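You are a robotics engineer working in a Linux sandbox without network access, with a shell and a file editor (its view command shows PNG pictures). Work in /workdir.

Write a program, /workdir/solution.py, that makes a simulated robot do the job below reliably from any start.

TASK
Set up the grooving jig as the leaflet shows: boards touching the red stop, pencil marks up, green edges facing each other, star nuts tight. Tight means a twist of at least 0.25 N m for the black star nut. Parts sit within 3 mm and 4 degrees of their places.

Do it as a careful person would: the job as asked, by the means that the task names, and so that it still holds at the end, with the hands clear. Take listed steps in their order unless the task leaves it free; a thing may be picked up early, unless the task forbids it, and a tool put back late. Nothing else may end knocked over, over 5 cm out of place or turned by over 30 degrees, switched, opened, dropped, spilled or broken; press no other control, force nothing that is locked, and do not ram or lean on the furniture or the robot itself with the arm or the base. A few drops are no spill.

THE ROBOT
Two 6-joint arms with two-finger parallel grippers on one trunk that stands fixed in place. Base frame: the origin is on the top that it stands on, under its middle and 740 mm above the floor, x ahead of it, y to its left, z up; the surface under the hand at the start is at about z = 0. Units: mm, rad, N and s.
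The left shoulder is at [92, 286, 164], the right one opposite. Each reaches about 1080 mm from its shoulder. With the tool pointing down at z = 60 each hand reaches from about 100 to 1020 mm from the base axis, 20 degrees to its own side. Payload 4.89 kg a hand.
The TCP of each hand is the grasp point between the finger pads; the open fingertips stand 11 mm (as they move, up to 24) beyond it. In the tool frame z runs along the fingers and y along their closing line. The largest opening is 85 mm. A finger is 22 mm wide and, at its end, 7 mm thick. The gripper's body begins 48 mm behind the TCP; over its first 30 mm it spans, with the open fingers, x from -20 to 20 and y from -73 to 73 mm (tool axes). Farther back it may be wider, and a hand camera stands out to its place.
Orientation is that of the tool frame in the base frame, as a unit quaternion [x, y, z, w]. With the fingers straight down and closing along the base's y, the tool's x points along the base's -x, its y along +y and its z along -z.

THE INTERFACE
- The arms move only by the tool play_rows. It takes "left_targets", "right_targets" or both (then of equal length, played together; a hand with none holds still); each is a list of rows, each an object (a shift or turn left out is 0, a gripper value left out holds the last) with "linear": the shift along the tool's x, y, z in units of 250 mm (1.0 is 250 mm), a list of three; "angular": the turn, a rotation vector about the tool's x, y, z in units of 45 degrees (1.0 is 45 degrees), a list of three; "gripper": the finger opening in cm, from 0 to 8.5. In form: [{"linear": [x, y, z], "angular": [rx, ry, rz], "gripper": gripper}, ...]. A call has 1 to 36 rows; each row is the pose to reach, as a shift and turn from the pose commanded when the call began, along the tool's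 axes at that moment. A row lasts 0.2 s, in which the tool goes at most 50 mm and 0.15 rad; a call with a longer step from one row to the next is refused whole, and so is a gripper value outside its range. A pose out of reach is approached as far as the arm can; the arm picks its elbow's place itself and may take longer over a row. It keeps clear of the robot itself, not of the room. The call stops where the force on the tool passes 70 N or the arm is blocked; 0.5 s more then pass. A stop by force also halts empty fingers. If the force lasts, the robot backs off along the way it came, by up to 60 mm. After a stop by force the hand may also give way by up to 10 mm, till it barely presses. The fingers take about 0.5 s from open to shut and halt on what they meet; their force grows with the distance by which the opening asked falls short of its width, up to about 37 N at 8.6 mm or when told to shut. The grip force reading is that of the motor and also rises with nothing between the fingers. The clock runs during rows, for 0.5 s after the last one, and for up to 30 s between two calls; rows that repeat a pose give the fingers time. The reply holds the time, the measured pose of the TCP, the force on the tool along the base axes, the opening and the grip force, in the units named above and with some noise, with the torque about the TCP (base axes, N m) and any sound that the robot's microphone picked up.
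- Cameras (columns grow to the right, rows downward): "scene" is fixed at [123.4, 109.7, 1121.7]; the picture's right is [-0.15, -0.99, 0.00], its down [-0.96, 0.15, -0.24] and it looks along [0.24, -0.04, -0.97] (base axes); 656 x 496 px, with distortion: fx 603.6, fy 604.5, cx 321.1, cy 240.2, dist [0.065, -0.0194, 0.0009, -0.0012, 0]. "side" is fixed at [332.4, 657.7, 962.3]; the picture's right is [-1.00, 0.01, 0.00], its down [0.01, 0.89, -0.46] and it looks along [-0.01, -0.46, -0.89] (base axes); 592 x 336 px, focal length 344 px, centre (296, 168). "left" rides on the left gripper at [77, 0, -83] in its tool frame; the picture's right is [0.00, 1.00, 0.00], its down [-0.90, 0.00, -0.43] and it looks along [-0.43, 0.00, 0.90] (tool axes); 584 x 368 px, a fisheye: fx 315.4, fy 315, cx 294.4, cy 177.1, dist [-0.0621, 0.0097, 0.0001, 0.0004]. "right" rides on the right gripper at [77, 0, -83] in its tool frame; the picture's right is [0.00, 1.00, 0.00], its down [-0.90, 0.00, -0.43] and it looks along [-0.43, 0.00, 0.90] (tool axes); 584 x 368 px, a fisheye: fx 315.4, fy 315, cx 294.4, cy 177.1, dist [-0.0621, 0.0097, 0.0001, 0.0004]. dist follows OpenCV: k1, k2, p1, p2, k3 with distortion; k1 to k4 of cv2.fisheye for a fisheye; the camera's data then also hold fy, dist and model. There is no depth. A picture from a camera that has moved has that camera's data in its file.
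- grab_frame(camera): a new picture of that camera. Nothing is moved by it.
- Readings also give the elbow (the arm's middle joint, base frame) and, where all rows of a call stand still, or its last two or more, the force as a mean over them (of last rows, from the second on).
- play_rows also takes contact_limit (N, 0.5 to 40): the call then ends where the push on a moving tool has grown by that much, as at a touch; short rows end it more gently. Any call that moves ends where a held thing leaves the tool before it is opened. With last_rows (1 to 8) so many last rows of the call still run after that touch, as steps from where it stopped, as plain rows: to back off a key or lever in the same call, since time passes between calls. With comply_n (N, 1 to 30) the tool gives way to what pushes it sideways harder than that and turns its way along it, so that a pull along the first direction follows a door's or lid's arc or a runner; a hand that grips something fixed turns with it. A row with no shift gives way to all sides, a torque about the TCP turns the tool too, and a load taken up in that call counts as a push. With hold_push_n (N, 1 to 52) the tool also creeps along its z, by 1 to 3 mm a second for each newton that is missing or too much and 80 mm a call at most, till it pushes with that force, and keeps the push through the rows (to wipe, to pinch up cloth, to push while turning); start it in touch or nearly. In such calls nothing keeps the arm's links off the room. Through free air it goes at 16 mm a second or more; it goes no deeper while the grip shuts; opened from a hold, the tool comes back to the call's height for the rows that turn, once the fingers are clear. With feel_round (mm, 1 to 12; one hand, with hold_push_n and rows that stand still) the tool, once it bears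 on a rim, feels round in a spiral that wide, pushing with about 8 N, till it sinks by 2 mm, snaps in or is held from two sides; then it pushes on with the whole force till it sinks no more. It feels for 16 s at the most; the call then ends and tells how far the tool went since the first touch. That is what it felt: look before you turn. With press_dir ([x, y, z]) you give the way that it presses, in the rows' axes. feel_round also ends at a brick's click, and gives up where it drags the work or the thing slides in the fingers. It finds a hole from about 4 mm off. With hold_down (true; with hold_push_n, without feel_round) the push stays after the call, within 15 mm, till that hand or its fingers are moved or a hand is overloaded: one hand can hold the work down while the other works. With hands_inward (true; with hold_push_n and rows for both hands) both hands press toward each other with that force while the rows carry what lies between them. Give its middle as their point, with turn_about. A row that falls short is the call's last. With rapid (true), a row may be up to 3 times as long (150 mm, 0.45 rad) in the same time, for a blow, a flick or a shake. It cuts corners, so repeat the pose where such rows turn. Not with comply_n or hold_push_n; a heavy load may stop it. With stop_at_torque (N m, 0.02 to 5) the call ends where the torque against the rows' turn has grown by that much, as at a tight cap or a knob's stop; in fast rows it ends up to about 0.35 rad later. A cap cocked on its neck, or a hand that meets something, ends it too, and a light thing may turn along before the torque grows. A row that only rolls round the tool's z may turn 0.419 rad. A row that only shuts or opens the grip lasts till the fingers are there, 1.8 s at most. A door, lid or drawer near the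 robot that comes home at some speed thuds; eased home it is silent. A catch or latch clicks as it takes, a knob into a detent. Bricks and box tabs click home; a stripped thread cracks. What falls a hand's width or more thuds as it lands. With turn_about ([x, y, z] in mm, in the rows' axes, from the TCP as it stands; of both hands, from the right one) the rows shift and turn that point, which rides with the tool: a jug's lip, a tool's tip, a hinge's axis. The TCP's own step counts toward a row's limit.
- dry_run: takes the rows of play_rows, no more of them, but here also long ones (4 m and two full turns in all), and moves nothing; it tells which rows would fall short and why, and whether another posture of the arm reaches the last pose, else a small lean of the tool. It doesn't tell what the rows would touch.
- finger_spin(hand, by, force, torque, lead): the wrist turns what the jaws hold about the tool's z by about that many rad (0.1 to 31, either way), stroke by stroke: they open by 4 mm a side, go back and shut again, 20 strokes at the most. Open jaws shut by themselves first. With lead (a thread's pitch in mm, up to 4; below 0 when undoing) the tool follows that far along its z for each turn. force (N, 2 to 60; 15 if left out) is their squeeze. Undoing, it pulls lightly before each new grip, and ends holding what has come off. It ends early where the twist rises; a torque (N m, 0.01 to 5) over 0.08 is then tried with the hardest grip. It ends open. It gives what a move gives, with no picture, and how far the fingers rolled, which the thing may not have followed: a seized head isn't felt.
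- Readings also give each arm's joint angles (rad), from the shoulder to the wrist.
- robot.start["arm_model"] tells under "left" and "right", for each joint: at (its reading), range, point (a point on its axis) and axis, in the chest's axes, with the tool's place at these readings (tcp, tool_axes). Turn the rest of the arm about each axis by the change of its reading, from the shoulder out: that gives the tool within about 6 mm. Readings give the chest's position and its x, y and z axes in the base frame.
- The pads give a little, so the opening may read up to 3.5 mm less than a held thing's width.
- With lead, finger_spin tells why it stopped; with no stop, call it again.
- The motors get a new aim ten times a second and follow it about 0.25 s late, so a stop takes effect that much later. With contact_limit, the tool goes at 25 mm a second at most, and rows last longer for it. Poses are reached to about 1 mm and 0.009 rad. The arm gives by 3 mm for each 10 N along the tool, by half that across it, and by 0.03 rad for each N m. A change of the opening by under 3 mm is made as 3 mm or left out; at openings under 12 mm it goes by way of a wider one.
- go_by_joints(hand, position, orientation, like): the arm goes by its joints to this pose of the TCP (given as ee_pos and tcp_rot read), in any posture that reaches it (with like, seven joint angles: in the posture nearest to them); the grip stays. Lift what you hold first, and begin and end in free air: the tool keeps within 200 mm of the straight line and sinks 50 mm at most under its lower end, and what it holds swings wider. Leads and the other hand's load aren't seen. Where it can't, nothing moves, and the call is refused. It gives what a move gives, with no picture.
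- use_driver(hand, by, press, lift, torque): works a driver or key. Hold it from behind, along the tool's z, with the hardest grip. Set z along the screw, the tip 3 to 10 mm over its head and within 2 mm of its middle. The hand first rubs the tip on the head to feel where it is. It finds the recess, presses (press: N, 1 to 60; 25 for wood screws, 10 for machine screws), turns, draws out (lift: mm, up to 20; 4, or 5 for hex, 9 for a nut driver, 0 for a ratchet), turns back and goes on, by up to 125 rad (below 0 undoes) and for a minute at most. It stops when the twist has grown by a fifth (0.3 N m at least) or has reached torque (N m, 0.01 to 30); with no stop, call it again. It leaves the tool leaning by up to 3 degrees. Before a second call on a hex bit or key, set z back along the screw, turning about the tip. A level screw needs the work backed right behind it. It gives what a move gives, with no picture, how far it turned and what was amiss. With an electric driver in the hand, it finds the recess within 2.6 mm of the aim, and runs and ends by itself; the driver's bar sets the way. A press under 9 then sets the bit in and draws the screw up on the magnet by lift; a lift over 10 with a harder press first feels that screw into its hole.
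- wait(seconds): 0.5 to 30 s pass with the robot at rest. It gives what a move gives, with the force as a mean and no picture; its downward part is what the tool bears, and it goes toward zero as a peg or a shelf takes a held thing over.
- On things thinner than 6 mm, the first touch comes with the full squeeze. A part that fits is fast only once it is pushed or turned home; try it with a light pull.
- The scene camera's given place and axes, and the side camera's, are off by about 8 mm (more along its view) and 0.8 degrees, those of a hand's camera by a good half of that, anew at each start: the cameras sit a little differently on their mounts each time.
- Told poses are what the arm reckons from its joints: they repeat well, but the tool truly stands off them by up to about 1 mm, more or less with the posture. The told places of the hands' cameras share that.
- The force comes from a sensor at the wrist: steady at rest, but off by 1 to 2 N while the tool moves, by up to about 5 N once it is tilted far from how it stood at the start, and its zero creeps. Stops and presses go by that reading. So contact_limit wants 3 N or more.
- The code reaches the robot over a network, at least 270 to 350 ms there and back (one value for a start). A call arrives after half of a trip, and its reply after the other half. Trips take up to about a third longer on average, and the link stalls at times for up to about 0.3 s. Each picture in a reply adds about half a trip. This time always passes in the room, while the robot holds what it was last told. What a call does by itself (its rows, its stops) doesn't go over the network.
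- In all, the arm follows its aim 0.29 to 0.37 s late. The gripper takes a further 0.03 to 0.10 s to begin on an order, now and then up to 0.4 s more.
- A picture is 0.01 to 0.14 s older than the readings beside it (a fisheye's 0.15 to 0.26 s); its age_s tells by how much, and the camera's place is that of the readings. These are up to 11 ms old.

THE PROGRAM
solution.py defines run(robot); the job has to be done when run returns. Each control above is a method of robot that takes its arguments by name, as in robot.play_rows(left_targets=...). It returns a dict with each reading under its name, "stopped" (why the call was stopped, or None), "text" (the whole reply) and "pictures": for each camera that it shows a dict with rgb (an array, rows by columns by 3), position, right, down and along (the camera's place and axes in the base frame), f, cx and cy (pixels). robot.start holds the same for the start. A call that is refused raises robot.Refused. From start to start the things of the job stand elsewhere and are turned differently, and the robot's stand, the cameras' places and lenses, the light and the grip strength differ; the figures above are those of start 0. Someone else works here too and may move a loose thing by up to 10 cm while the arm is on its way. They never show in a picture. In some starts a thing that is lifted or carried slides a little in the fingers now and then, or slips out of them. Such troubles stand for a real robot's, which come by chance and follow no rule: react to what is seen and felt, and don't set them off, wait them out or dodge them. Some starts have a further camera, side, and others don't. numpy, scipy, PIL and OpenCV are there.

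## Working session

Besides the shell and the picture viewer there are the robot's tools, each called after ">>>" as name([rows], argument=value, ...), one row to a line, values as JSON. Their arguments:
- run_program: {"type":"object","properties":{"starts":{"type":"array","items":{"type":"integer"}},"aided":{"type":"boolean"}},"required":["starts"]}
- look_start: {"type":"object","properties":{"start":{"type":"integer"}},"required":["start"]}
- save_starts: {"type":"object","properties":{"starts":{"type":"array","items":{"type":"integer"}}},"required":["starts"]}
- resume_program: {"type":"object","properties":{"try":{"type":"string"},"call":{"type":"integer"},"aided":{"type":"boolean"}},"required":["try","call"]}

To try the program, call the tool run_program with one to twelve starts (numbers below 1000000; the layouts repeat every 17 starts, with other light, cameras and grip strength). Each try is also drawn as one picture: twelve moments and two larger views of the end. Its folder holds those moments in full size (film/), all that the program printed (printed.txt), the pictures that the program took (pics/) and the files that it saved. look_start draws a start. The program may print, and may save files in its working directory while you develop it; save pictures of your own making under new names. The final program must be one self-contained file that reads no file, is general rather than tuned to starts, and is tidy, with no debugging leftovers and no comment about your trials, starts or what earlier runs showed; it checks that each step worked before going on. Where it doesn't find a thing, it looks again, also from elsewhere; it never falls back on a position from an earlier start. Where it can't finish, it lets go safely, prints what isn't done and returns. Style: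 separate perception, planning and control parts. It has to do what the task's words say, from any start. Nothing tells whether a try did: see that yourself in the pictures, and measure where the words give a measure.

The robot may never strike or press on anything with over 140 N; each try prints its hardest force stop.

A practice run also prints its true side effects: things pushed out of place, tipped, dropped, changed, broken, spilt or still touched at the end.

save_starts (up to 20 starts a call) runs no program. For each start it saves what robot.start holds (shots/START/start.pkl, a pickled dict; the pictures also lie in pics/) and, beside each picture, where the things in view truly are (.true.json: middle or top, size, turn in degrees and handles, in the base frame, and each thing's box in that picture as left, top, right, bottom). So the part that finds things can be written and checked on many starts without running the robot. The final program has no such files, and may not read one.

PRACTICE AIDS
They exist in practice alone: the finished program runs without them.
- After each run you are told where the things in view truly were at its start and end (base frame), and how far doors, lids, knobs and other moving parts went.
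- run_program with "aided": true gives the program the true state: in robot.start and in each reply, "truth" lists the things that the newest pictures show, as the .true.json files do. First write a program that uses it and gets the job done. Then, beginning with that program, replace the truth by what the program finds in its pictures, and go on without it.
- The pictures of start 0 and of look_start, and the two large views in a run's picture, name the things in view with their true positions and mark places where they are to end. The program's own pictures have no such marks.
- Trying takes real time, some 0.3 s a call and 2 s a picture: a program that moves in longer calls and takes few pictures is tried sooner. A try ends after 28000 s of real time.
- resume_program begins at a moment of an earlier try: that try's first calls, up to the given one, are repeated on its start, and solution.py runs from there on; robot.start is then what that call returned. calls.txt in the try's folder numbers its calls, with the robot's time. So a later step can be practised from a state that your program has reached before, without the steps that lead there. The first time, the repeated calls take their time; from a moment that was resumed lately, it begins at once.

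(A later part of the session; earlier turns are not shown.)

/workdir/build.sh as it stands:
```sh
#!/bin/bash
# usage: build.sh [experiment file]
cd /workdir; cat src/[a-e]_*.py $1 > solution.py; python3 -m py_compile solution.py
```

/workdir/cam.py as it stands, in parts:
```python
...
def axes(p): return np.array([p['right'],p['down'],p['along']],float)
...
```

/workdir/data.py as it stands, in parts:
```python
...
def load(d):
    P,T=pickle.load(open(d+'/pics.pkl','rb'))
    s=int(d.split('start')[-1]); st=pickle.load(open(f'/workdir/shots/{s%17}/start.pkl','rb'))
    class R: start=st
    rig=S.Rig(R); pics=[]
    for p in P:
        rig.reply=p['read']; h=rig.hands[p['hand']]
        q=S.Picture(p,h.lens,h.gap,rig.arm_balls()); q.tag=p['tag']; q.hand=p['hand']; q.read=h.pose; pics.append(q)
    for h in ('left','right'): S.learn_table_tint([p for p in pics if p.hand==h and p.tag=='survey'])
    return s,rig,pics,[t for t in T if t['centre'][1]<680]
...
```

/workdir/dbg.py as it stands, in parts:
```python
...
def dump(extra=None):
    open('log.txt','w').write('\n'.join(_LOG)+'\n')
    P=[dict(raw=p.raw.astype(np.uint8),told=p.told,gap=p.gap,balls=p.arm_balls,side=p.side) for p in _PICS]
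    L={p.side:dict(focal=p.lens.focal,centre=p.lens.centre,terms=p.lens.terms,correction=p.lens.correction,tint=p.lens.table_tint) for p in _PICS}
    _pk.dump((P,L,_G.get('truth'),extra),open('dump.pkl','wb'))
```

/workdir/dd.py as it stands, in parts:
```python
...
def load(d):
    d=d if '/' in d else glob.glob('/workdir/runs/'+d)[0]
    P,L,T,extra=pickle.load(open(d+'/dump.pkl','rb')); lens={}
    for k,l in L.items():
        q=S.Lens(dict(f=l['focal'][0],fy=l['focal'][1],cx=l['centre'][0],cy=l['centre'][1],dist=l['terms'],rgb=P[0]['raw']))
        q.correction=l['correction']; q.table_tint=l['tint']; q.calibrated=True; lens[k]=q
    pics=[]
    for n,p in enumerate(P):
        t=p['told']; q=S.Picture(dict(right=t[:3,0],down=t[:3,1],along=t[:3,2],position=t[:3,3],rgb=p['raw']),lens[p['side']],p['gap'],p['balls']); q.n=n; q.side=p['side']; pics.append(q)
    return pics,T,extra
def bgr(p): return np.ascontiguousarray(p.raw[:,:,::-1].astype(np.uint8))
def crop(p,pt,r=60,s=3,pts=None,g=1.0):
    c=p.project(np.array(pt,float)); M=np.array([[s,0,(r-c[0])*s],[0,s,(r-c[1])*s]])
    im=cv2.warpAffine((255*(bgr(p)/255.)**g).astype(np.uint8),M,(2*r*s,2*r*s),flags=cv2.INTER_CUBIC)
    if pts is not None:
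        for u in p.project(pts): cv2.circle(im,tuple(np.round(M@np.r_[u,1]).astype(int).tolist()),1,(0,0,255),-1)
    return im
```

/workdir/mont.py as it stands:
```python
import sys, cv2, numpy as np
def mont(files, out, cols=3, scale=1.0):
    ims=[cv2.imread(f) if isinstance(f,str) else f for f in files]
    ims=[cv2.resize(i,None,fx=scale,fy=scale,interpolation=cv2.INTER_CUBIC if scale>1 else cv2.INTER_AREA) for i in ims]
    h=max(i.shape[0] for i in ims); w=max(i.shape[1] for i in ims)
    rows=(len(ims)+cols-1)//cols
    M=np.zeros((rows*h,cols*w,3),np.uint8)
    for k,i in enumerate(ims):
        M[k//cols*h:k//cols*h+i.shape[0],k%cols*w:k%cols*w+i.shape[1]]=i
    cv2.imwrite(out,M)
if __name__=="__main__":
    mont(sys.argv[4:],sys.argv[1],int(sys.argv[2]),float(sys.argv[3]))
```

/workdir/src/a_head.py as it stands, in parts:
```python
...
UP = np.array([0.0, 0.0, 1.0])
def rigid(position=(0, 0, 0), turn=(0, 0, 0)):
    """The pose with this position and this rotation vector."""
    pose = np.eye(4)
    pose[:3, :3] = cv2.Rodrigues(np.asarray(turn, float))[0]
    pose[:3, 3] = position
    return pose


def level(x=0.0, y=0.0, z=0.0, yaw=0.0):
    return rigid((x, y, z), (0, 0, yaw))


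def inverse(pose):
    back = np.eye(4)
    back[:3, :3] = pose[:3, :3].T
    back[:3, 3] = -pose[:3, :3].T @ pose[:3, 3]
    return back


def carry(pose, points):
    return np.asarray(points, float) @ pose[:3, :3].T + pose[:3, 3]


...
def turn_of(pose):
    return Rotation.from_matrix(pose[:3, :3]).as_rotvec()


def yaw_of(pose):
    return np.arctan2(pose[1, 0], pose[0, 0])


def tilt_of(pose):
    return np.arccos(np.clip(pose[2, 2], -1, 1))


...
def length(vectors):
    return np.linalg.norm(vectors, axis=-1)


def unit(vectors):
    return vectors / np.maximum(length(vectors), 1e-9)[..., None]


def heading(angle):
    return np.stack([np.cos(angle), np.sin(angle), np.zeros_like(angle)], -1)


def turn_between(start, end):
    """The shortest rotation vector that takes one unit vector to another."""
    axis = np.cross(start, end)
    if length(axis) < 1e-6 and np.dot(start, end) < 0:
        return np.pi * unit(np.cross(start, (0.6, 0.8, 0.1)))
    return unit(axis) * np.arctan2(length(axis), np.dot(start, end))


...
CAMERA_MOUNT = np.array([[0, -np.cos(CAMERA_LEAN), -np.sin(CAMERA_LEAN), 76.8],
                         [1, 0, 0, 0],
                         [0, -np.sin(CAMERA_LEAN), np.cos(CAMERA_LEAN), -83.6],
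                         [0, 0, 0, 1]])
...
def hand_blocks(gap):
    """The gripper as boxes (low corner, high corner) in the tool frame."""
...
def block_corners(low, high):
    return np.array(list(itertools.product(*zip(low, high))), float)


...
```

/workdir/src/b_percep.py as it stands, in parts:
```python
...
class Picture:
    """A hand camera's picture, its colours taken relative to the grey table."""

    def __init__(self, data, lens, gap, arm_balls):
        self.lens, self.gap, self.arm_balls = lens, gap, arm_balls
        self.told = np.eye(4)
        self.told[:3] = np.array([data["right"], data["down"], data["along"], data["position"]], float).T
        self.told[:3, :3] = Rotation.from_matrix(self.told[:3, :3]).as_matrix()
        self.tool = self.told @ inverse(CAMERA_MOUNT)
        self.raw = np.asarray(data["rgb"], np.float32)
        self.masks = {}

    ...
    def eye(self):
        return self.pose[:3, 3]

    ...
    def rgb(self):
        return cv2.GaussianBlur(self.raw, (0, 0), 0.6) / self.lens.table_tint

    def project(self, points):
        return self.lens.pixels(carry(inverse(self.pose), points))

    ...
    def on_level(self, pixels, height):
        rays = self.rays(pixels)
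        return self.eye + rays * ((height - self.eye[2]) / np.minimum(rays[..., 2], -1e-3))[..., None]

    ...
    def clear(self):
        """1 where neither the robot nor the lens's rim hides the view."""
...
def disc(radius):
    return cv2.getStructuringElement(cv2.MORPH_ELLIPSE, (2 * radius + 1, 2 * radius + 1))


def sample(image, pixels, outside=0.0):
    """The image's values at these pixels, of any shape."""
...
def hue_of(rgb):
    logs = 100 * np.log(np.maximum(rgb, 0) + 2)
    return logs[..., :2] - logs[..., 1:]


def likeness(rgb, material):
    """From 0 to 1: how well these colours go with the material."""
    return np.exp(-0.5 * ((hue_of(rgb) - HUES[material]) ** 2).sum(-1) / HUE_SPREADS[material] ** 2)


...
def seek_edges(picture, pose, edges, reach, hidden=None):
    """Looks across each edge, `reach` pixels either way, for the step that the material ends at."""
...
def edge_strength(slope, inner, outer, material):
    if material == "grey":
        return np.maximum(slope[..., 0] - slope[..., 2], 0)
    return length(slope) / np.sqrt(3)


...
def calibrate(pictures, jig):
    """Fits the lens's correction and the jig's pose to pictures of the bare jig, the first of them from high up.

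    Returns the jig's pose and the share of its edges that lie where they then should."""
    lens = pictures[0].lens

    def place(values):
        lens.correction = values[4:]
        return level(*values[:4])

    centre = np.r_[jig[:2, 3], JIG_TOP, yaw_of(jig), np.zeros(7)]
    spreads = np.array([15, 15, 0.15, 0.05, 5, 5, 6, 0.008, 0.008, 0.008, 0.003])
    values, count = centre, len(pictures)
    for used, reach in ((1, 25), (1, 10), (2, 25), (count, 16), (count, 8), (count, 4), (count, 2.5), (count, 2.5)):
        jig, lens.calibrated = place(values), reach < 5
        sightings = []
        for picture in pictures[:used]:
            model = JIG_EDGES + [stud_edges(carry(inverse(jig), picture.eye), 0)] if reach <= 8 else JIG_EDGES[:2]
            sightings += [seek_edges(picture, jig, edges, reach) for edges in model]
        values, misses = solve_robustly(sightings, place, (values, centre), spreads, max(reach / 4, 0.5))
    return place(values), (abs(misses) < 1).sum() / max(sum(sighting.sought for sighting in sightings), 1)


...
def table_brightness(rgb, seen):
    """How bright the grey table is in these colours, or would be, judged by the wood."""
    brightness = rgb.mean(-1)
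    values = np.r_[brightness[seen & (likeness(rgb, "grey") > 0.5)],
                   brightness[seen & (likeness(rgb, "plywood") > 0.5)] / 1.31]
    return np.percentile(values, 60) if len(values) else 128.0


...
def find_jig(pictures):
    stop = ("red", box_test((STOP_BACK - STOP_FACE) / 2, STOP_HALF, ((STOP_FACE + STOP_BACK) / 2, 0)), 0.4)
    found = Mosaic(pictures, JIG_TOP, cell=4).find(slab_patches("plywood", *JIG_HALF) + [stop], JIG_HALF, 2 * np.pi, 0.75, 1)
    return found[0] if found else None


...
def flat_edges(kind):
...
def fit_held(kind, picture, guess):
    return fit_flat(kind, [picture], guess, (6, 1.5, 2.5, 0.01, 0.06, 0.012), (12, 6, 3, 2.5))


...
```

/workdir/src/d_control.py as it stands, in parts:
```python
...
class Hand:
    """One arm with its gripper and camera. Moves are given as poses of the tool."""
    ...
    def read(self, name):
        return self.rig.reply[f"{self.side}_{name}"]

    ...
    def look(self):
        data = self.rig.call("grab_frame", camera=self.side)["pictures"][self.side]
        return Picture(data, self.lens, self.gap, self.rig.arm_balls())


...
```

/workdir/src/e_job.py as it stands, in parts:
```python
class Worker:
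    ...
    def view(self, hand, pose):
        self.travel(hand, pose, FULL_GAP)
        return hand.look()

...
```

```bash
cd /workdir
cat > mkcache.py <<'E'
import data,pickle,solution as S,numpy as np
# calibrate each dataset once; keep lens corrections and jig
C={}
for d in data.RUNS:
    s,rig,pics,T=data.load(d); jig=S.find_jig([p for p in pics if p.tag=='survey']); out={}
    for hand in('left','right'):
        j,sh=S.calibrate([p for p in pics if p.tag=='cal' and p.hand==hand],jig); out[hand]=(rig.hands[hand].lens.correction.copy(),j); print(s,hand,round(sh,2),end='; ')
    C[d]=out
pickle.dump(C,open('calcache.pkl','wb'))
E
python3 - <<'E'
s=open('/workdir/src/b_percep.py').read()
s=s.replace('''    return length(slope) / np.sqrt(3)
''','''    return length(slope + 1.5 * (slope - slope.mean(-1, keepdims=True))) / np.sqrt(3)
''')
open('/workdir/src/b_percep.py','w').write(s)
E
./build.sh; python3 mkcache.py; cat >> data.py <<'E'
def loadc(d):
    s,rig,pics,T=load(d); C=pickle.load(open('/workdir/calcache.pkl','rb'))[d]
    for h in C: rig.hands[h].lens.correction=C[h][0]; rig.hands[h].lens.calibrated=True
    return s,pics,T,C['left'][1]
def nut_views(pics,t):
    c=np.array(t['centre']); return [p for p in pics if p.tag=='nut' and S.length(p.tool[:2,3]-c[:2])<6]
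E
python3 - <<'E'
import data,dd,solution as S,numpy as np
p,T,_=dd.load('007_start11'); print(S.fit_held(S.BOARD,p[17],S.level(295.7,72,84.3,np.pi/2))[1:])
ims=[]
for d in data.RUNS:
    s,pics,T,J=data.loadc(d)
    for t in T:
        if 'star nut' in t['name'] and (t['tilt'] or len(ims)%7==0):
            v=data.nut_views(pics,t)
            if v: ims.append(dd.crop(v[len(ims)%len(v)],t['centre'],60,2,g=0.7)); dd.cv2.putText(ims[-1],'%d T%d'%(s,t['tilt']),(3,14),0,0.5,(0,0,255))
print(len(ims)); dd.mont(ims[:20],'v/a.png',5)
E
```

```text
1 left 0.78; 1 right 0.76; 14 left 0.79; 14 right 0.78; 16 left 0.78; 16 right 0.76; 3 left 0.8; 3 right 0.77; 32 left 0.76; 32 right 0.78; 36 left 0.8; 36 right 0.79; 40 left 0.8; 40 right 0.8; 51 left 0.79; 51 right 0.76; 7 left 0.76; 7 right 0.79; 8 left 0.77; 8 right 0.82; 9 left 0.77; 9 right 0.77; (0.1111111111111111, 7)
13
```

View /workdir/v/a.png

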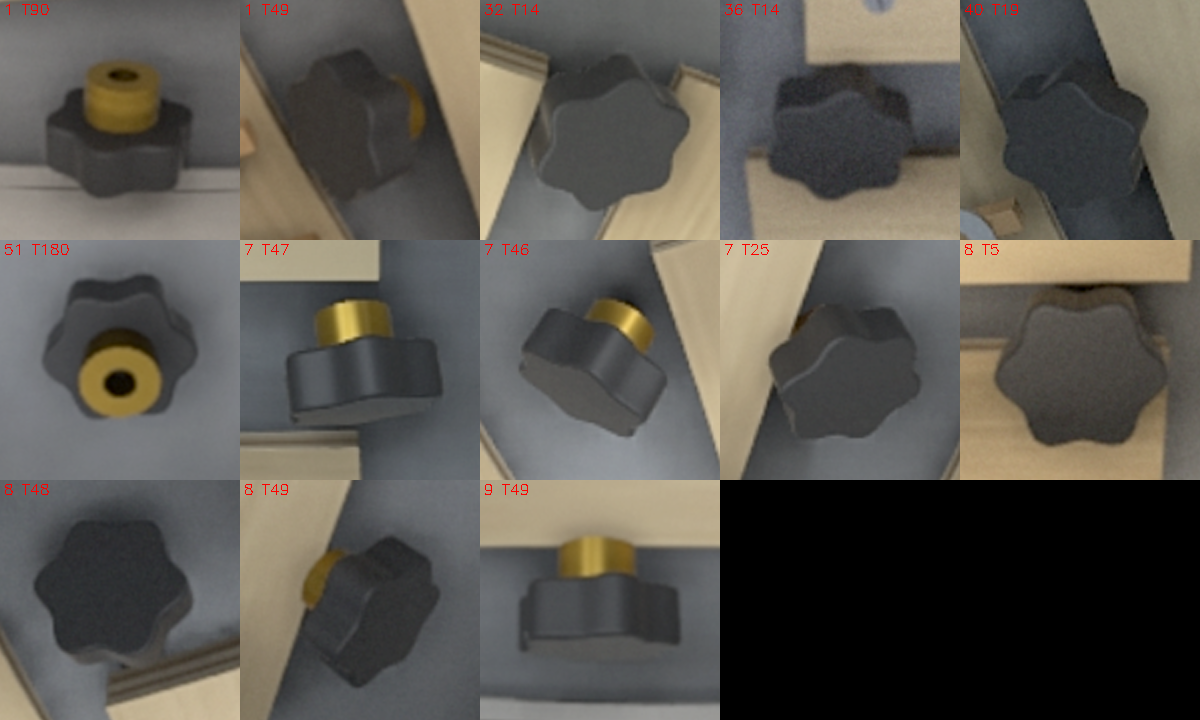

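```bash
cd /workdir && python3 - <<'E'
import data,dd,solution as S,numpy as np
p,T,_=dd.load('007_start11'); p=p[17]; G=S.level(295.7,72,84.3,np.pi/2)
e=S.flat_edges(S.BOARD)[0]
s=S.seek_edges(p,G,e,6); print(s.sought,len(s.points),s.weights)
uv=p.project(S.carry(G,[(-40,-26,0),(-40,26,0)]))
for u in uv: 
    r=p.rgb[int(u[1]),int(u[0])-8:int(u[0])+9]; print(u); print(np.round(r.T)); print(np.round(S.likeness(r,'maple'),1))
E
```

```text
59 27 [0.94 0.14 0.14 0.16 0.35 0.45 0.34 0.35 0.43 0.44 0.47 0.49 0.17 0.27 0.41 1.   1.   0.9  0.67 0.26 0.61 0.12 0.13 0.13 0.14 0.15 0.62]
[226.13 164.1 ]
[[187. 187. 186. 187. 187. 186. 184. 182. 181. 181. 180. 178. 176. 175. 175. 174. 172.]
 [169. 170. 168. 167. 168. 167. 167. 166. 165. 164. 162. 161. 159. 158. 157. 158. 157.]
 [140. 142. 140. 138. 139. 139. 139. 138. 137. 136. 135. 134. 133. 132. 131. 131. 130.]]
[1. 1. 1. 1. 1. 1. 1. 1. 1. 1. 1. 1. 1. 1. 1. 1. 1.]
[365.32 164.85]
[[206. 206. 204. 203. 201. 199. 202. 202. 202. 203. 203. 203. 204. 203. 201. 201. 200.]
 [187. 188. 186. 184. 181. 179. 180. 180. 182. 182. 182. 183. 183. 182. 180. 180. 179.]
 [154. 155. 154. 152. 149. 147. 149. 150. 151. 151. 151. 151. 151. 150. 148. 147. 146.]]
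[1.  1.  1.  1.  1.  1.  1.  1.  1.  1.  1.  1.  1.  1.  1.  0.9 0.9]
```

```bash
cd /workdir && grep -h "= calib\|= find_j\|= find_l" runs/007_start{11,4}/log.txt | cut -c1-220;  grep -A16 "> take" runs/007_start11/log.txt | cut -c1-200|grep -v TEXT; python3 - <<'E'
import dd
for s in (11,4,5,2):
    p,T,_=dd.load('007_start%d'%s); print({q.side:(q.lens.correction*[1,1,1,1e3,1e3,1e3,1e3]).round(1).tolist() for q in p})
E
```

```text
  = find_jig (pic0, pic1, pic2, pic3) -> <332.00 80.00 18.00 y92.00 t0.00> 1.0s
  = find_leaflet (pic0, pic1, pic2, pic3), <332.00 80.00 18.00 y92.00 t0.00> -> <571.00 -59.00 0.00 y1.00 t0.00> 0.1s
  = calibrate (pic4, pic5, pic6, pic7, pic8, pic9), <332.00 80.00 18.00 y92.00 t0.00> -> (<329.84 79.37 18.18 y90.17 t0.00>, 0.75) 0.3s
  = calibrate (pic10, pic11, pic12, pic13, pic14, pic15), <332.00 80.00 18.00 y92.00 t0.00> -> (<329.77 79.15 17.99 y90.06 t0.00>, 0.79) 0.3s
  = find_jig (pic0, pic1, pic2, pic3) -> <328.00 -128.00 18.00 y88.00 t0.00> 0.9s
  = find_leaflet (pic0, pic1, pic2, pic3), <328.00 -128.00 18.00 y88.00 t0.00> -> <588.00 -105.00 0.00 y-1.00 t0.00> 0.1s
  = calibrate (pic4, pic5, pic6, pic7, pic8, pic9), <328.00 -128.00 18.00 y88.00 t0.00> -> (<330.08 -120.31 18.24 y90.10 t0.00>, 0.78) 0.3s
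  = calibrate (pic10, pic11, pic12, pic13, pic14, pic15), <328.00 -128.00 18.00 y88.00 t0.00> -> (<329.71 -119.96 18.29 y90.29 t0.00>, 0.76) 0.3s
> take Grip(left board<313.76 432.45 16.57 y-174.22 t0.02> hold<0.00 0.00 11.00 y180.00 t180.00> w52 o70)
  #39 t91.0  l 36r  <313.00 431.70 100.00 y5.73 t179.77> F [0.2 0.2 0.1] T [-0.05  0.02 -0.01] gap 70.4 0.1 
  #40 t92.1  l 1r  <313.00 431.60 100.00 y5.62 t179.89> F [ 0.3  0.1 -0.1] T [-0.03  0.02  0.  ] gap 70.4 0.1 
  #41 look left pic16 <311.39 431.27 96.61 y5.57 t179.74>
  #42 t94.3  l 4r  <313.50 433.80 49.30 y6.07 t179.66> F [ 0.1  0.2 -0.4] T [-0.03  0.01  0.01] gap 70.4 0.1 
  #43 t95.7  l 2r  <313.60 432.90 50.40 y5.62 t179.77> F [ 0.   0.2 -0.3] T [-0.05  0.    0.02] gap 70.4 0.0 
  #44 t97.0  l 2r  <313.70 434.00 49.40 y5.62 t179.74> F [ 0.3  0.4 -0.5] T [-0.05  0.04  0.01] gap 70.4 0.1 
  #45 t99.3  l 7r {'contact_limit': 4.0} <313.90 433.40 27.80 y6.07 t179.77> F [0.3 0.1 0.1] T [-0.02  0.03  0.01] gap 70.4 0.0 
  #46 t100.9  l 2r  <313.80 433.20 28.00 y6.07 t179.77> F [-4.2 -2.5 11.1] T [-0.2   0.13  0.01] gap 52.0 26.3 
  #47 t102.8  l 5r  <313.90 433.10 100.50 y6.07 t179.59> F [ 0.5  0.3 -2.8] T [-0.05 -0.19 -0.01] gap 52.0 25.5 
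< take left
> line_up left, <-8.00 32.50 16.00 y0.00 t0.00>, 40, 1.00
  #48 t106.7  l 15r  <296.00 70.70 98.90 y-89.84 t179.89> F [ 0.7 -0.1 -2. ] T [ 0.02  0.11 -0.01] gap 52.0 25.8 
  #49 look left pic17 <295.74 72.03 95.32 y-89.86 t179.85>
  = fit_held board, pic17, <295.71 72.04 84.32 y90.14 t0.15> -> (<295.10 71.76 82.18 y89.80 t0.59>, 0.11, 7) 0.0s
! Setback in line_up the board has slipped
{'left': [-1.3, -3.2, -14.3, -4.6, 7.7, -3.6, 0.0], 'right': [-0.1, -2.5, 0.5, 3.8, -3.6, 5.0, 0.8]}
{'left': [1.3, -0.9, -1.2, 5.3, 11.1, -1.9, 3.9], 'right': [4.1, 1.3, -1.3, -0.6, 5.8, -4.0, 2.0]}
{'left': [1.8, -0.2, -0.2, -3.5, 10.7, -8.2, 0.9], 'right': [0.5, -2.2, -4.9, -1.8, -3.1, 7.0, 2.0]}
{'left': [2.4, 2.7, -3.4, -4.2, 4.6, -6.5, -0.7], 'right': [-4.0, -2.4, 3.7, -6.8, 3.5, -1.3, 1.0]}
```

```bash
cd /workdir && python3 - <<'E'
import dd,solution as S,numpy as np,cv2,pickle
p,T,_=dd.load('007_start11'); J=S.level(329.8,79.2,18,np.pi/2+0.001)
print(p[17].lens.focal,p[17].lens.centre,p[17].lens.terms)
ims=[]
for q in (p[13],p[17]):
    im=dd.bgr(q)
    pts=np.concatenate([S.carry(J,e.points) for e in S.JIG_EDGES]+[S.carry(J,S.STUDS+(0,0,37))]+[S.carry(q.tool,S.block_corners(*b)) for b in S.hand_blocks(q.gap)[2:4]])
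    for u in q.project(pts): cv2.circle(im,(int(u[0]+.5),int(u[1]+.5)),1,(0,0,255),-1)
    ims.append(im)
dd.mont(ims,'v/a.png',2)
for s in range(17):
    st=pickle.load(open(f'shots/{s}/start.pkl','rb')); o=[]
    for h in('left','right'):
        d=st['pictures'][h]; C=np.eye(4); C[:3]=np.array([d['right'],d['down'],d['along'],d['position']]).T
        M=S.inverse(S.rigid(st[h+'_ee_pos'],S.Rotation.from_quat(st[h+'_tcp_rot']).as_rotvec()))@C
        o+=[M[:3,3].round(1),(S.turn_of(S.inverse(S.CAMERA_MOUNT)@M)*1e3).round(0),round(d['f']),d['rgb'].shape[:2]]
    print(s,*o)
E
```

```text
[315.4 315. ] [294.4 177.1] [-0.06  0.01  0.    0.  ]
0 [ 76.8   0.  -83.6] [ 1. -1.  1.] 315 (368, 584) [ 77.    0.3 -83.2] [-1. -1.  1.] 315 (368, 584)
1 [ 76.7   0.4 -83.5] [2. 0. 0.] 315 (368, 584) [ 77.2   0.2 -83.4] [0. 1. 1.] 315 (368, 584)
2 [ 76.7   0.1 -83.7] [-0. -2. -1.] 315 (368, 584) [ 76.9   0.2 -83.7] [-1. -1. -1.] 315 (368, 584)
3 [ 76.8   0.1 -83.1] [-1. -1.  1.] 315 (368, 584) [ 76.8   0.3 -83.4] [-1. -1.  1.] 315 (368, 584)
4 [ 76.8  -0.3 -83.6] [-0.  0.  1.] 315 (368, 584) [ 76.9   0.1 -83.4] [-1.  1.  1.] 315 (368, 584)
5 [ 77.2   0.  -83.6] [-1. -1. -1.] 315 (368, 584) [ 76.9  -0.1 -83.3] [-1.  1. -1.] 315 (368, 584)
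6 [ 77.   -0.1 -83.9] [ 0.  1. -0.] 315 (368, 584) [ 76.7  -0.1 -83.9] [ 0.  1. -0.] 315 (368, 584)
7 [ 77.2   0.  -83.2] [-1. -1.  1.] 315 (368, 584) [ 76.9   0.  -83.4] [-0. -1.  0.] 315 (368, 584)
8 [ 76.7   0.1 -83.9] [ 1. -0. -0.] 315 (368, 584) [ 76.8   0.3 -83.6] [1. 0. 1.] 315 (368, 584)
9 [ 77.1  -0.1 -83.7] [ 1.  1. -1.] 315 (368, 584) [ 77.   -0.2 -83.6] [-0. -0. -1.] 315 (368, 584)
10 [ 76.9   0.  -83.9] [-0.  0. -1.] 315 (368, 584) [ 76.1  -0.1 -81.5] [-2.  1. -2.] 315 (368, 584)
11 [ 75.5   0.  -80.7] [-1. -2. -1.] 315 (368, 584) [ 77.   -0.4 -83.4] [-2. -1. -1.] 315 (368, 584)
12 [ 76.6  -0.3 -83.7] [-0. -0.  2.] 315 (368, 584) [ 76.8   0.  -83.6] [-0. -0.  1.] 315 (368, 584)
13 [ 76.6   0.3 -83.7] [-0. -0.  2.] 315 (368, 584) [ 77.    0.3 -83.6] [-1. -1.  2.] 315 (368, 584)
14 [ 76.4   0.2 -83.8] [-1. -0.  1.] 315 (368, 584) [ 77.    0.3 -83.8] [-1.  1.  1.] 315 (368, 584)
15 [ 77.   -0.1 -83.7] [-2.  1. -1.] 315 (368, 584) [ 76.7  -0.1 -83.8] [-1.  0. -2.] 315 (368, 584)
16 [ 77.3  -0.1 -83.3] [-0. -1.  1.] 315 (368, 584) [ 76.7   0.  -83.1] [-0. -1.  1.] 315 (368, 584)
```

View /workdir/v/a.png

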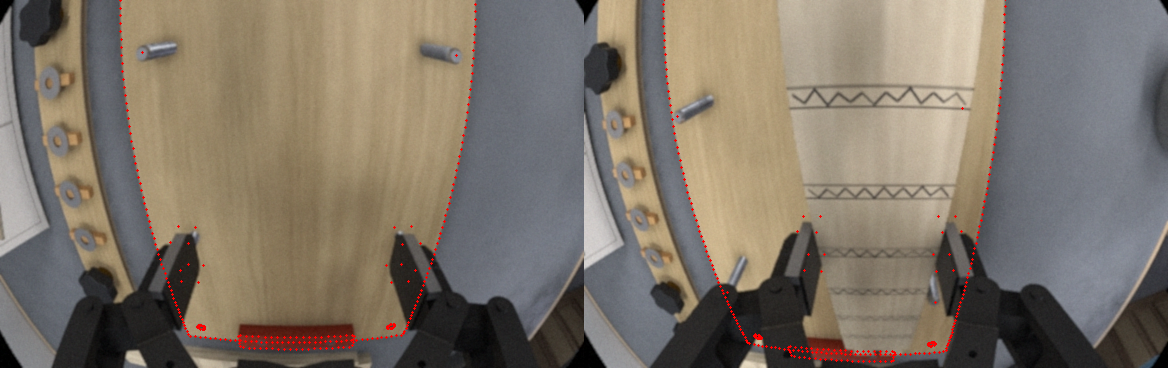

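```bash
cd /workdir && python3 - <<'E'
import dd,solution as S,numpy as np,cv2,pickle
p,T,_=dd.load('007_start11'); q=p[17]
for row in (20,164):
    h=S.hue_of(q.rgb[row])[:,1]; m=np.where(h[150:420]<25)[0]+150; print(row,m[0],m[-1], q.on_level(np.array([[m[0],row],[m[-1],row]]),87.9))
print(q.eye, q.told[:3,3], q.lens.correction)
for z in (84,88,92,96,100): print(z,S.fit_held(S.BOARD,q,S.level(295.7,72,z,np.pi/2))[1:],S.fit_held(S.BOARD,q,S.level(295.7,72,z,np.pi/2))[0][:3,3])
print([t for n,tt in T for t in tt if n>=49 and 'maple' in t['name']])
E
```

```text
20 195 419 [[329.35 -21.54  87.9 ]
 [254.84 -23.56  87.9 ]]
164 215 419 [[325.06  30.39  87.9 ]
 [249.19  29.74  87.9 ]]
[297.49 -13.99 190.3 ] [296.1  -4.9 178.8] [ -1.35  -3.25 -14.3   -0.     0.01  -0.     0.  ]
84 (0.1076923076923077, 7) [294.62  71.62  82.19]
88 (0.1896551724137931, 11) [294.51  71.6   86.83]
92 (0.16981132075471697, 9) [296.19  72.37  93.08]
96 (0.16666666666666666, 7) [296.19  72.28  96.99]
100 (0.1388888888888889, 5) [295.95  72.05 100.33]
[{'name': 'penciled maple board', 'centre': [406.0, 347.0, 8.0], 'size': [320.0, 52.0, 16.0], 'yaw': 0.0, 'tilt': 0, 'foot_top_z': [0.0, 16.0]}, {'name': 'penciled maple board', 'centre': [296.0, 70.0, 78.0], 'size': [320.0, 52.0, 16.0], 'yaw': -90.0, 'tilt': 15, 'foot_top_z': [29.0, 128.0]}]
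```

```bash
cd /workdir
python3 - <<'E'
s=open('/workdir/src/b_percep.py').read()
s=s.replace('''    def __init__(self, data, lens, gap, arm_balls):
        self.lens, self.gap, self.arm_balls = lens, gap, arm_balls''','''    def __init__(self, data, lens, tool, gap, arm_balls):
        self.lens, self.tool, self.gap, self.arm_balls = lens, tool, gap, arm_balls''')
s=s.replace('''        self.tool = self.told @ inverse(CAMERA_MOUNT)
''','')
s=s.replace("spreads = np.array([15, 15, 0.15, 0.05, 5, 5, 6,","spreads = np.array([15, 15, 0.15, 0.05, 5, 5, 9,")
open('/workdir/src/b_percep.py','w').write(s)
s=open('/workdir/src/d_control.py').read()
s=s.replace("Picture(data, self.lens, self.gap,","Picture(data, self.lens, self.pose, self.gap,")
open('/workdir/src/d_control.py','w').write(s)
s=open('/workdir/data.py').read()
s=s.replace("S.Picture(p,h.lens,h.gap,","S.Picture(p,h.lens,h.pose,h.gap,"); open('/workdir/data.py','w').write(s)
s=open('/workdir/dd.py').read()
s=s.replace("lens[p['side']],p['gap']","lens[p['side']],p.get('tool',t@S.inverse(S.CAMERA_MOUNT)),p['gap']"); open('/workdir/dd.py','w').write(s)
s=open('/workdir/dbg.py').read()
s=s.replace("told=p.told,","told=p.told,tool=p.tool,"); open('/workdir/dbg.py','w').write(s)
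E
cat > src/b_round.py <<'E'


# ---------------------------------------------------------------------------- nuts and washers

def edge_field(rgb, clear):
    """Each edge's direction as a doubled angle, about 1 long on an edge of any contrast."""
    logs = np.log(np.maximum(rgb, 0) + 20)
    logs = cv2.GaussianBlur(logs + 0.7 * (logs - logs.mean(2, keepdims=True)), (0, 0), 0.7)
    across, down = (cv2.Sobel(logs, cv2.CV_32F, dx, 1 - dx) / 8 for dx in (1, 0))
    field = np.stack([(across ** 2 - down ** 2).mean(2), (2 * across * down).mean(2)], -1)
    power = length(field)
    floor = 4 * np.median(power[clear > 0.5]) + 2e-5 if (clear > 0.5).any() else 1.0
    return field * (clear / (cv2.dilate(power, disc(2)) + floor))[..., None]


class Window:
    """A straightened cut-out of a picture round a point, in which many poses can be tried at once."""

    def __init__(self, picture, centre, half):
        self.eye, self.depth = picture.eye, length(centre - picture.eye)
        self.axes = rigid(turn=turn_between(UP, unit(centre - self.eye)))[:3, :3]
        self.cell = self.depth / picture.lens.focal[0]
        self.middle = int(half / self.cell)
        steps = np.arange(-self.middle, self.middle + 1) * self.cell
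        pixels = picture.project(centre + np.stack(np.meshgrid(steps, steps), -1) @ self.axes[:, :2].T)
        self.rgb, self.clear = sample(picture.rgb, pixels), sample(picture.clear, pixels)
        self.edges = edge_field(self.rgb, self.clear)
        self.blurred = {}

    def pixels(self, poses, points):
        """Where points, given in a thing's frame, show at each of its poses."""
        local = points @ (self.axes.T @ poses[:, :3, :3]).swapaxes(1, 2) + ((poses[:, :3, 3] - self.eye) @ self.axes)[:, None]
        return self.middle + local[..., :2] * (self.depth / self.cell / local[..., 2:])

    def on_edges(self, poses, points, along, blur):
        """How well each of these edge points lies on an edge that runs its way, within `blur` mm."""
        if blur not in self.blurred:
            width = max(blur / self.cell, 0.3)
            self.blurred[blur] = cv2.GaussianBlur(self.edges, (0, 0), width) * np.float32(np.hypot(1, width))
        pixels = self.pixels(poses, points)
        run = self.pixels(poses, points + along) - pixels
        field, (dx, dy) = sample(self.blurred[blur], pixels), np.moveaxis(run, -1, 0)
        return (field[..., 0] * (dy ** 2 - dx ** 2) - 2 * field[..., 1] * dx * dy) / (length(run) / self.cell + 1e-6)

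    @cached_property
    def materials(self):
        """Per pixel, from -1 to 1: how much it looks like the nut's plastic, brass, and steel."""
        hue = hue_of(self.rgb)
        grey = np.exp(-0.5 * (length(hue) / 14) ** 2)
        brass = np.clip((hue[..., 1] - 45) / 20, 0, 1) * (hue[..., 0] < 55)
        dark = np.clip((1.25 - self.rgb.mean(2) / table_brightness(self.rgb, self.clear > 0.5)) / 0.5, 0, 1)
        return ((2 * np.stack([np.maximum(grey * dark, brass), brass, grey], -1) - 1) * self.clear[..., None]).astype(np.float32)


class Drum:
    """An upright prism in a thing's frame, round or with six lobes."""

    def __init__(self, radius, top, bottom, count, lobe=0.0):
        self.radius, self.top, self.bottom = radius, top, bottom
        angles = np.arange(count) * 2 * np.pi / count
        self.ring = heading(angles) * (radius + lobe * (np.cos(6 * angles) + LOBE2 * np.cos(12 * angles)))[:, None]
        self.along = (np.roll(self.ring, -1, 0) - np.roll(self.ring, 1, 0)) / 2
        self.outward = unit(np.cross(self.along, UP))

    def hides(self, eyes, points):
        hidden = np.zeros((len(eyes), points.shape[-2]), bool)
        for height in (self.top, (self.top + self.bottom) / 2, self.bottom):
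            part = (height - points[..., 2]) / (eyes[:, None, 2] - points[..., 2] + 1e-6)
            crossing = points[..., :2] + part[..., None] * (eyes[:, None, :2] - points[..., :2])
            hidden |= (part > 1e-3) & ((crossing ** 2).sum(-1) < self.radius ** 2)
        return hidden

    def edges(self, eyes):
        """Points, their steps along the edge, and their weights for each eye; inner edges count less than the outline."""
        faces_eye = eyes @ self.outward.T > (self.ring * self.outward).sum(1)
        for height, end_shows in ((self.top, eyes[:, 2] > self.top), (self.bottom, eyes[:, 2] < self.bottom)):
            yield self.ring + height * UP, self.along, np.array([0, 1, 0.5])[faces_eye + 1 * end_shows[:, None]]
        sideways = np.cross(UP, eyes) @ self.ring.T
        heights = np.linspace(self.top, self.bottom, 9)[1::2, None] * UP
        sides = np.concatenate([self.ring[pick(sideways, 1)][:, None] + heights for pick in (np.argmin, np.argmax)], 1)
        yield sides, (self.top - self.bottom) / 4 * UP, 1.0


LOBE2 = 0.15
STAR, HUB = Drum(18.1, -0.3, -12.7, 48, 1.3), Drum(9.5, -13, -24.5, 20)
STAR_SPOTS = np.r_[heading(np.arange(12) * np.pi / 6) * 15 - 6.5 * UP, [(0, 0, -2), (0, 0, -11)]]
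HUB_SPOTS = np.concatenate([heading(np.arange(6) * np.pi / 3) * 7 - depth * UP for depth in (17, 22.5)])


def nut_score(window, poses, blur):
    """About 1 where a nut at this pose explains the picture, about 0 where there is none."""
    eyes = ((window.eye - poses[:, :3, 3])[:, None] @ poses[:, :3, :3])[:, 0]
    outline = 0.0
    for drum, other in ((STAR, HUB), (HUB, STAR)):
        for points, along, weights in drum.edges(eyes):
            outline = outline + (weights * ~other.hides(eyes, points) * window.on_edges(poses, points, along, blur)).sum(1)
    plastic = sample(window.materials, window.pixels(poses, STAR_SPOTS))[..., 0].mean(1)
    brass = (sample(window.materials, window.pixels(poses, HUB_SPOTS))[..., 1] * ~STAR.hides(eyes, HUB_SPOTS)).mean(1)
    return outline / 130 + 0.3 * plastic + 0.3 * brass


def jitter(chance, poses, shift, turn, pivot):
    """The poses, each shifted along the base's axes and turned about its own axes through `pivot`, at random."""
    moved = poses.copy()
    moved[:, :3, :3] = poses[:, :3, :3] @ Rotation.from_rotvec(chance.normal(0, turn, (len(poses), 3))).as_matrix()
    moved[:, :3, 3] += (poses[:, :3, :3] - moved[:, :3, :3]) @ pivot + chance.normal(0, shift, (len(poses), 3))
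    return moved


def climb(score, seeds, stages, pivot):
    """Lets the best seeds climb the score by random steps. A stage is (seeds kept, blur, shift, turn)."""
    chance, poses = np.random.default_rng(0), np.array(seeds)
    for kept, blur, shift, turn in stages:
        poses = poses[np.argsort(-score(poses, blur))[:kept]]
        count = max(400 // len(poses), 8)
        for _ in range(3):
            tries = jitter(chance, np.repeat(poses, count, 0), shift, turn, pivot).reshape(len(poses), count, 4, 4)
            tries[:, 0] = poses
            scores = score(tries.reshape(-1, 4, 4), blur).reshape(len(poses), count)
            poses = tries[np.arange(len(poses)), scores.argmax(1)]
    return poses[scores.max(1).argmax()], scores.max()


STAR_MIDDLE = -6.5 * UP
NUT_STAGES = [(50, 2.0, 2.0, 0.16), (25, 1.2, 1.2, 0.1), (10, 0.7, 0.7, 0.06), (4, 0.4, 0.35, 0.03), (1, 0.2, 0.15, 0.012)]


def fit_nut(pictures, near):
    """The pose of the nut that lies within some 10 mm of `near`, in any position, and how well it shows."""
    windows = [Window(picture, near, 48) for picture in pictures]
    chance = np.random.default_rng(0)
    seeds = np.tile(np.eye(4), (3000, 1, 1))
    seeds[:, :3, :3] = Rotation.random(len(seeds), chance).as_matrix()
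    seeds[:900, :3, :3] = Rotation.from_rotvec(chance.normal(0, (0.15, 0.15, 1), (900, 3))).as_matrix()
    seeds[:, :3, 3] = near + chance.normal(0, 4.5, (len(seeds), 3)) - seeds[:, :3, :3] @ (-9 * UP)

    def score(poses, blur):
        return np.mean([nut_score(window, poses, blur) for window in windows], 0)

    return climb(score, seeds, NUT_STAGES, STAR_MIDDLE)
E
mv src/b_round.py src/b_q_round.py; ls src; ./build.sh; cat > t_nut.py <<'E'
import data,dd,solution as S,numpy as np,time,pickle,sys
from multiprocessing import Pool
def outline(pose,p):
    eye=S.carry(S.inverse(pose),p.eye)[None]; o=[]
    for d,e in((S.STAR,S.HUB),(S.HUB,S.STAR)):
        for pts,al,w in d.edges(eye):
            ok=((w*~e.hides(eye,pts))>0)[0]; o.append(pts.reshape(-1,3)[ok])
    return S.carry(pose,np.concatenate(o))
def job(d):
    s,pics,T,J=data.loadc(d); out=[]; rng=np.random.default_rng(s)
    for t in T:
        if 'star nut' in t['name']:
            v=data.nut_views(pics,t)
            if len(v)<2: continue
            t0=time.process_time(); near=np.array(t['centre'])+rng.normal(0,3,3)
            pose,sc=S.fit_nut(v,near)
            c=S.carry(pose,(0,0,-12.5))
            out.append((s,t,pose,sc,c-t['centre'],time.process_time()-t0,dd.crop(v[1],t['centre'],55,2,outline(pose,v[1]),0.7),len(v)))
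    return out
if __name__=='__main__':
    R=sum(Pool(2).map(job,data.RUNS),[]); ims=[]
    for s,t,pose,sc,e,dt,im,n in R:
        tl=np.degrees(S.tilt_of(pose)); print(s,n,'T%d'%t['tilt'],'%.1f'%tl,'sc%.2f'%sc,e.round(1),'%.1fs'%dt,'BAD' if abs(tl-t['tilt'])>6 or S.length(e)>3 else '')
        if t['tilt'] or abs(tl)>6: ims.append(im)
    dd.mont(ims[:15],'v/a.png',5); pickle.dump([r[:4] for r in R],open('nutfits.pkl','wb'))
E
OMP_NUM_THREADS=1 python3 t_nut.py
```

```text
a_head.py
b_percep.py
b_q_round.py
c_plan.py
d_control.py
e_job.py
1 3 T90 89.3 sc1.35 [-0.8  0.   0.1] 1.2s 
1 3 T49 49.4 sc0.89 [-1.7  0.6  0.7] 1.2s 
1 3 T0 2.0 sc1.10 [-0.6  0.1 -0.2] 1.2s 
14 3 T0 2.0 sc0.97 [-0.2  0.6 -0.7] 1.1s 
14 3 T0 0.5 sc1.01 [-0.3  0.2 -0.5] 1.1s 
14 3 T0 0.9 sc1.08 [-0.4  0.2 -0.6] 1.2s 
14 3 T0 1.2 sc1.12 [-0.5  0.2 -0.6] 1.2s 
16 3 T0 2.7 sc0.88 [-0.6 -0.5 -0.3] 1.2s 
16 3 T0 2.3 sc1.07 [-0.6 -0.1 -0.8] 1.2s 
16 3 T0 1.5 sc1.08 [-0.5 -0.3 -0.6] 1.2s 
3 3 T0 2.1 sc1.04 [-0.3  0.3 -1. ] 1.2s 
3 3 T0 1.5 sc0.92 [-0.2 -0.1 -0.7] 1.1s 
3 3 T0 1.3 sc1.10 [ 0.1 -0.3 -0.6] 1.2s 
3 3 T0 2.2 sc1.13 [-0.3 -0.3 -0.7] 1.3s 
32 3 T14 14.0 sc0.89 [ 0.7 -0.3 -0. ] 1.2s 
32 3 T0 13.4 sc0.62 [  6.7 -26.6  -3.5] 1.3s BAD
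32 3 T0 1.5 sc1.11 [ 0.1  0.3 -0.2] 1.3s 
32 3 T0 1.3 sc1.06 [ 0.5 -0.3 -0.5] 1.2s 
36 3 T0 1.8 sc0.96 [-0.4  0.2 -0.4] 1.2s 
36 3 T0 1.2 sc1.01 [-0.3  0.2 -0.6] 1.2s 
36 3 T0 1.4 sc1.13 [-0.4  0.2 -0.6] 1.3s 
36 3 T14 15.5 sc0.96 [-0.7 -0.2  0.1] 1.2s 
40 3 T0 1.2 sc1.03 [ 0.3  0.9 -0.9] 1.2s 
40 3 T0 2.3 sc0.88 [-0.1  0.7 -0.3] 1.2s 
40 3 T0 1.5 sc1.06 [-0.1  0.2 -0.9] 1.2s 
40 3 T19 20.3 sc0.79 [0.2 1.5 0.2] 1.2s 
51 3 T0 1.6 sc1.03 [ 0.1 -0.1 -0.9] 1.2s 
51 3 T0 2.1 sc1.01 [-0.4  0.3 -1.1] 1.2s 
51 3 T180 179.7 sc1.83 [-0.1  0.5  0.4] 1.2s 
7 3 T0 0.0 sc1.00 [ 0.  -1.  -0.9] 1.2s 
7 3 T47 25.0 sc0.59 [-1.2  0.8 -6.4] 1.2s BAD
7 3 T46 46.1 sc1.01 [-0.9 -0.6  0.4] 1.1s 
7 3 T25 25.1 sc0.90 [-0.4  0.2 -0.4] 1.2s 
8 3 T5 6.1 sc0.89 [-0.9  0.3  0.1] 1.2s 
8 3 T48 47.6 sc1.13 [ 0.4 -0.2 -0.2] 1.2s 
8 3 T49 49.6 sc1.11 [-0.8 -0.4  0.9] 1.2s 
8 3 T0 0.9 sc1.09 [-0.6  0.1 -0.9] 1.2s 
9 3 T0 1.5 sc1.01 [-0.8  0.2 -0.4] 1.2s 
9 3 T0 1.5 sc1.06 [-0.7  0.3 -0.7] 1.2s 
9 3 T0 1.6 sc1.13 [-1.3 -0.7 -0.7] 1.3s 
9 3 T49 49.1 sc1.10 [-1.  -0.8  0.4] 1.2s 
```

```bash
cd /workdir && cat > t_nutdim.py <<'E'
import data,solution as S,numpy as np,pickle
R=pickle.load(open('nutfits.pkl','rb')); items=[]
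for d in data.RUNS:
    s,pics,T,J=data.loadc(d)
    for s2,t,pose,sc in R:
        if s2==s and sc>0.85 and (t['tilt'] or len(items)%2):
            if t['tilt']==0: pose=S.level(*S.carry(pose,S.STAR_MIDDLE)[:2],pose[2,3],S.yaw_of(pose))
            items.append([t,pose,[S.Window(p,np.array(t['centre']),48) for p in data.nut_views(pics,t)]])
        elif s2==s and sc>0.85: items.append(None)
items=[i for i in items if i]
x=dict(r=18.1,lobe=1.3,l2=0.15,top=-0.3,bot=-12.7,hr=9.5,hb=-24.5)
def setd(x):
    S.LOBE2=x['l2']; S.STAR=S.Drum(x['r'],x['top'],x['bot'],48,x['lobe']); S.HUB=S.Drum(x['hr'],x['bot']-.3,x['hb'],20)
def tot(): return np.mean([np.mean([S.nut_score(w,p[None],0.2) for w in W]) for t,p,W in items])
for it in range(5):
    setd(x)
    for i in items:
        t,p,W=i; up=t['tilt']==0
        i[1],_=S.climb(lambda P,b:np.mean([S.nut_score(w,P,b) for w in W],0),[p],[(1,0.3,0.25,(0,0,0.03) if up else 0.02),(1,0.2,0.1,(0,0,0.01) if up else 0.008)],S.STAR_MIDDLE)
    for k in x:
        if k=='top': continue
        st=0.05 if k=='l2' else 0.12; best=[]
        for v in x[k]+st*np.arange(-5,6): setd({**x,k:v}); best.append((tot(),v))
        x[k]=max(best)[1]
    setd(x); print({k:round(float(v),2) for k,v in x.items()},round(tot(),3),'top z err',np.mean([p[2,3]-t['foot_top_z'][1] for t,p,W in items if t['tilt']==0]).round(2))
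E
OMP_NUM_THREADS=1 python3 t_nutdim.py
```

```text
{'r': 18.1, 'lobe': 1.66, 'l2': 0.05, 'top': -0.3, 'bot': -12.46, 'hr': 9.5, 'hb': -24.5} 1.102 top z err -0.2
{'r': 17.98, 'lobe': 1.78, 'l2': 0.05, 'top': -0.3, 'bot': -12.46, 'hr': 9.5, 'hb': -24.38} 1.123 top z err -0.32
{'r': 17.98, 'lobe': 1.78, 'l2': 0.05, 'top': -0.3, 'bot': -12.46, 'hr': 9.5, 'hb': -24.38} 1.128 top z err -0.2
{'r': 17.98, 'lobe': 1.78, 'l2': 0.05, 'top': -0.3, 'bot': -12.46, 'hr': 9.5, 'hb': -24.38} 1.128 top z err -0.21
{'r': 17.98, 'lobe': 1.78, 'l2': 0.05, 'top': -0.3, 'bot': -12.46, 'hr': 9.5, 'hb': -24.38} 1.128 top z err -0.21
```

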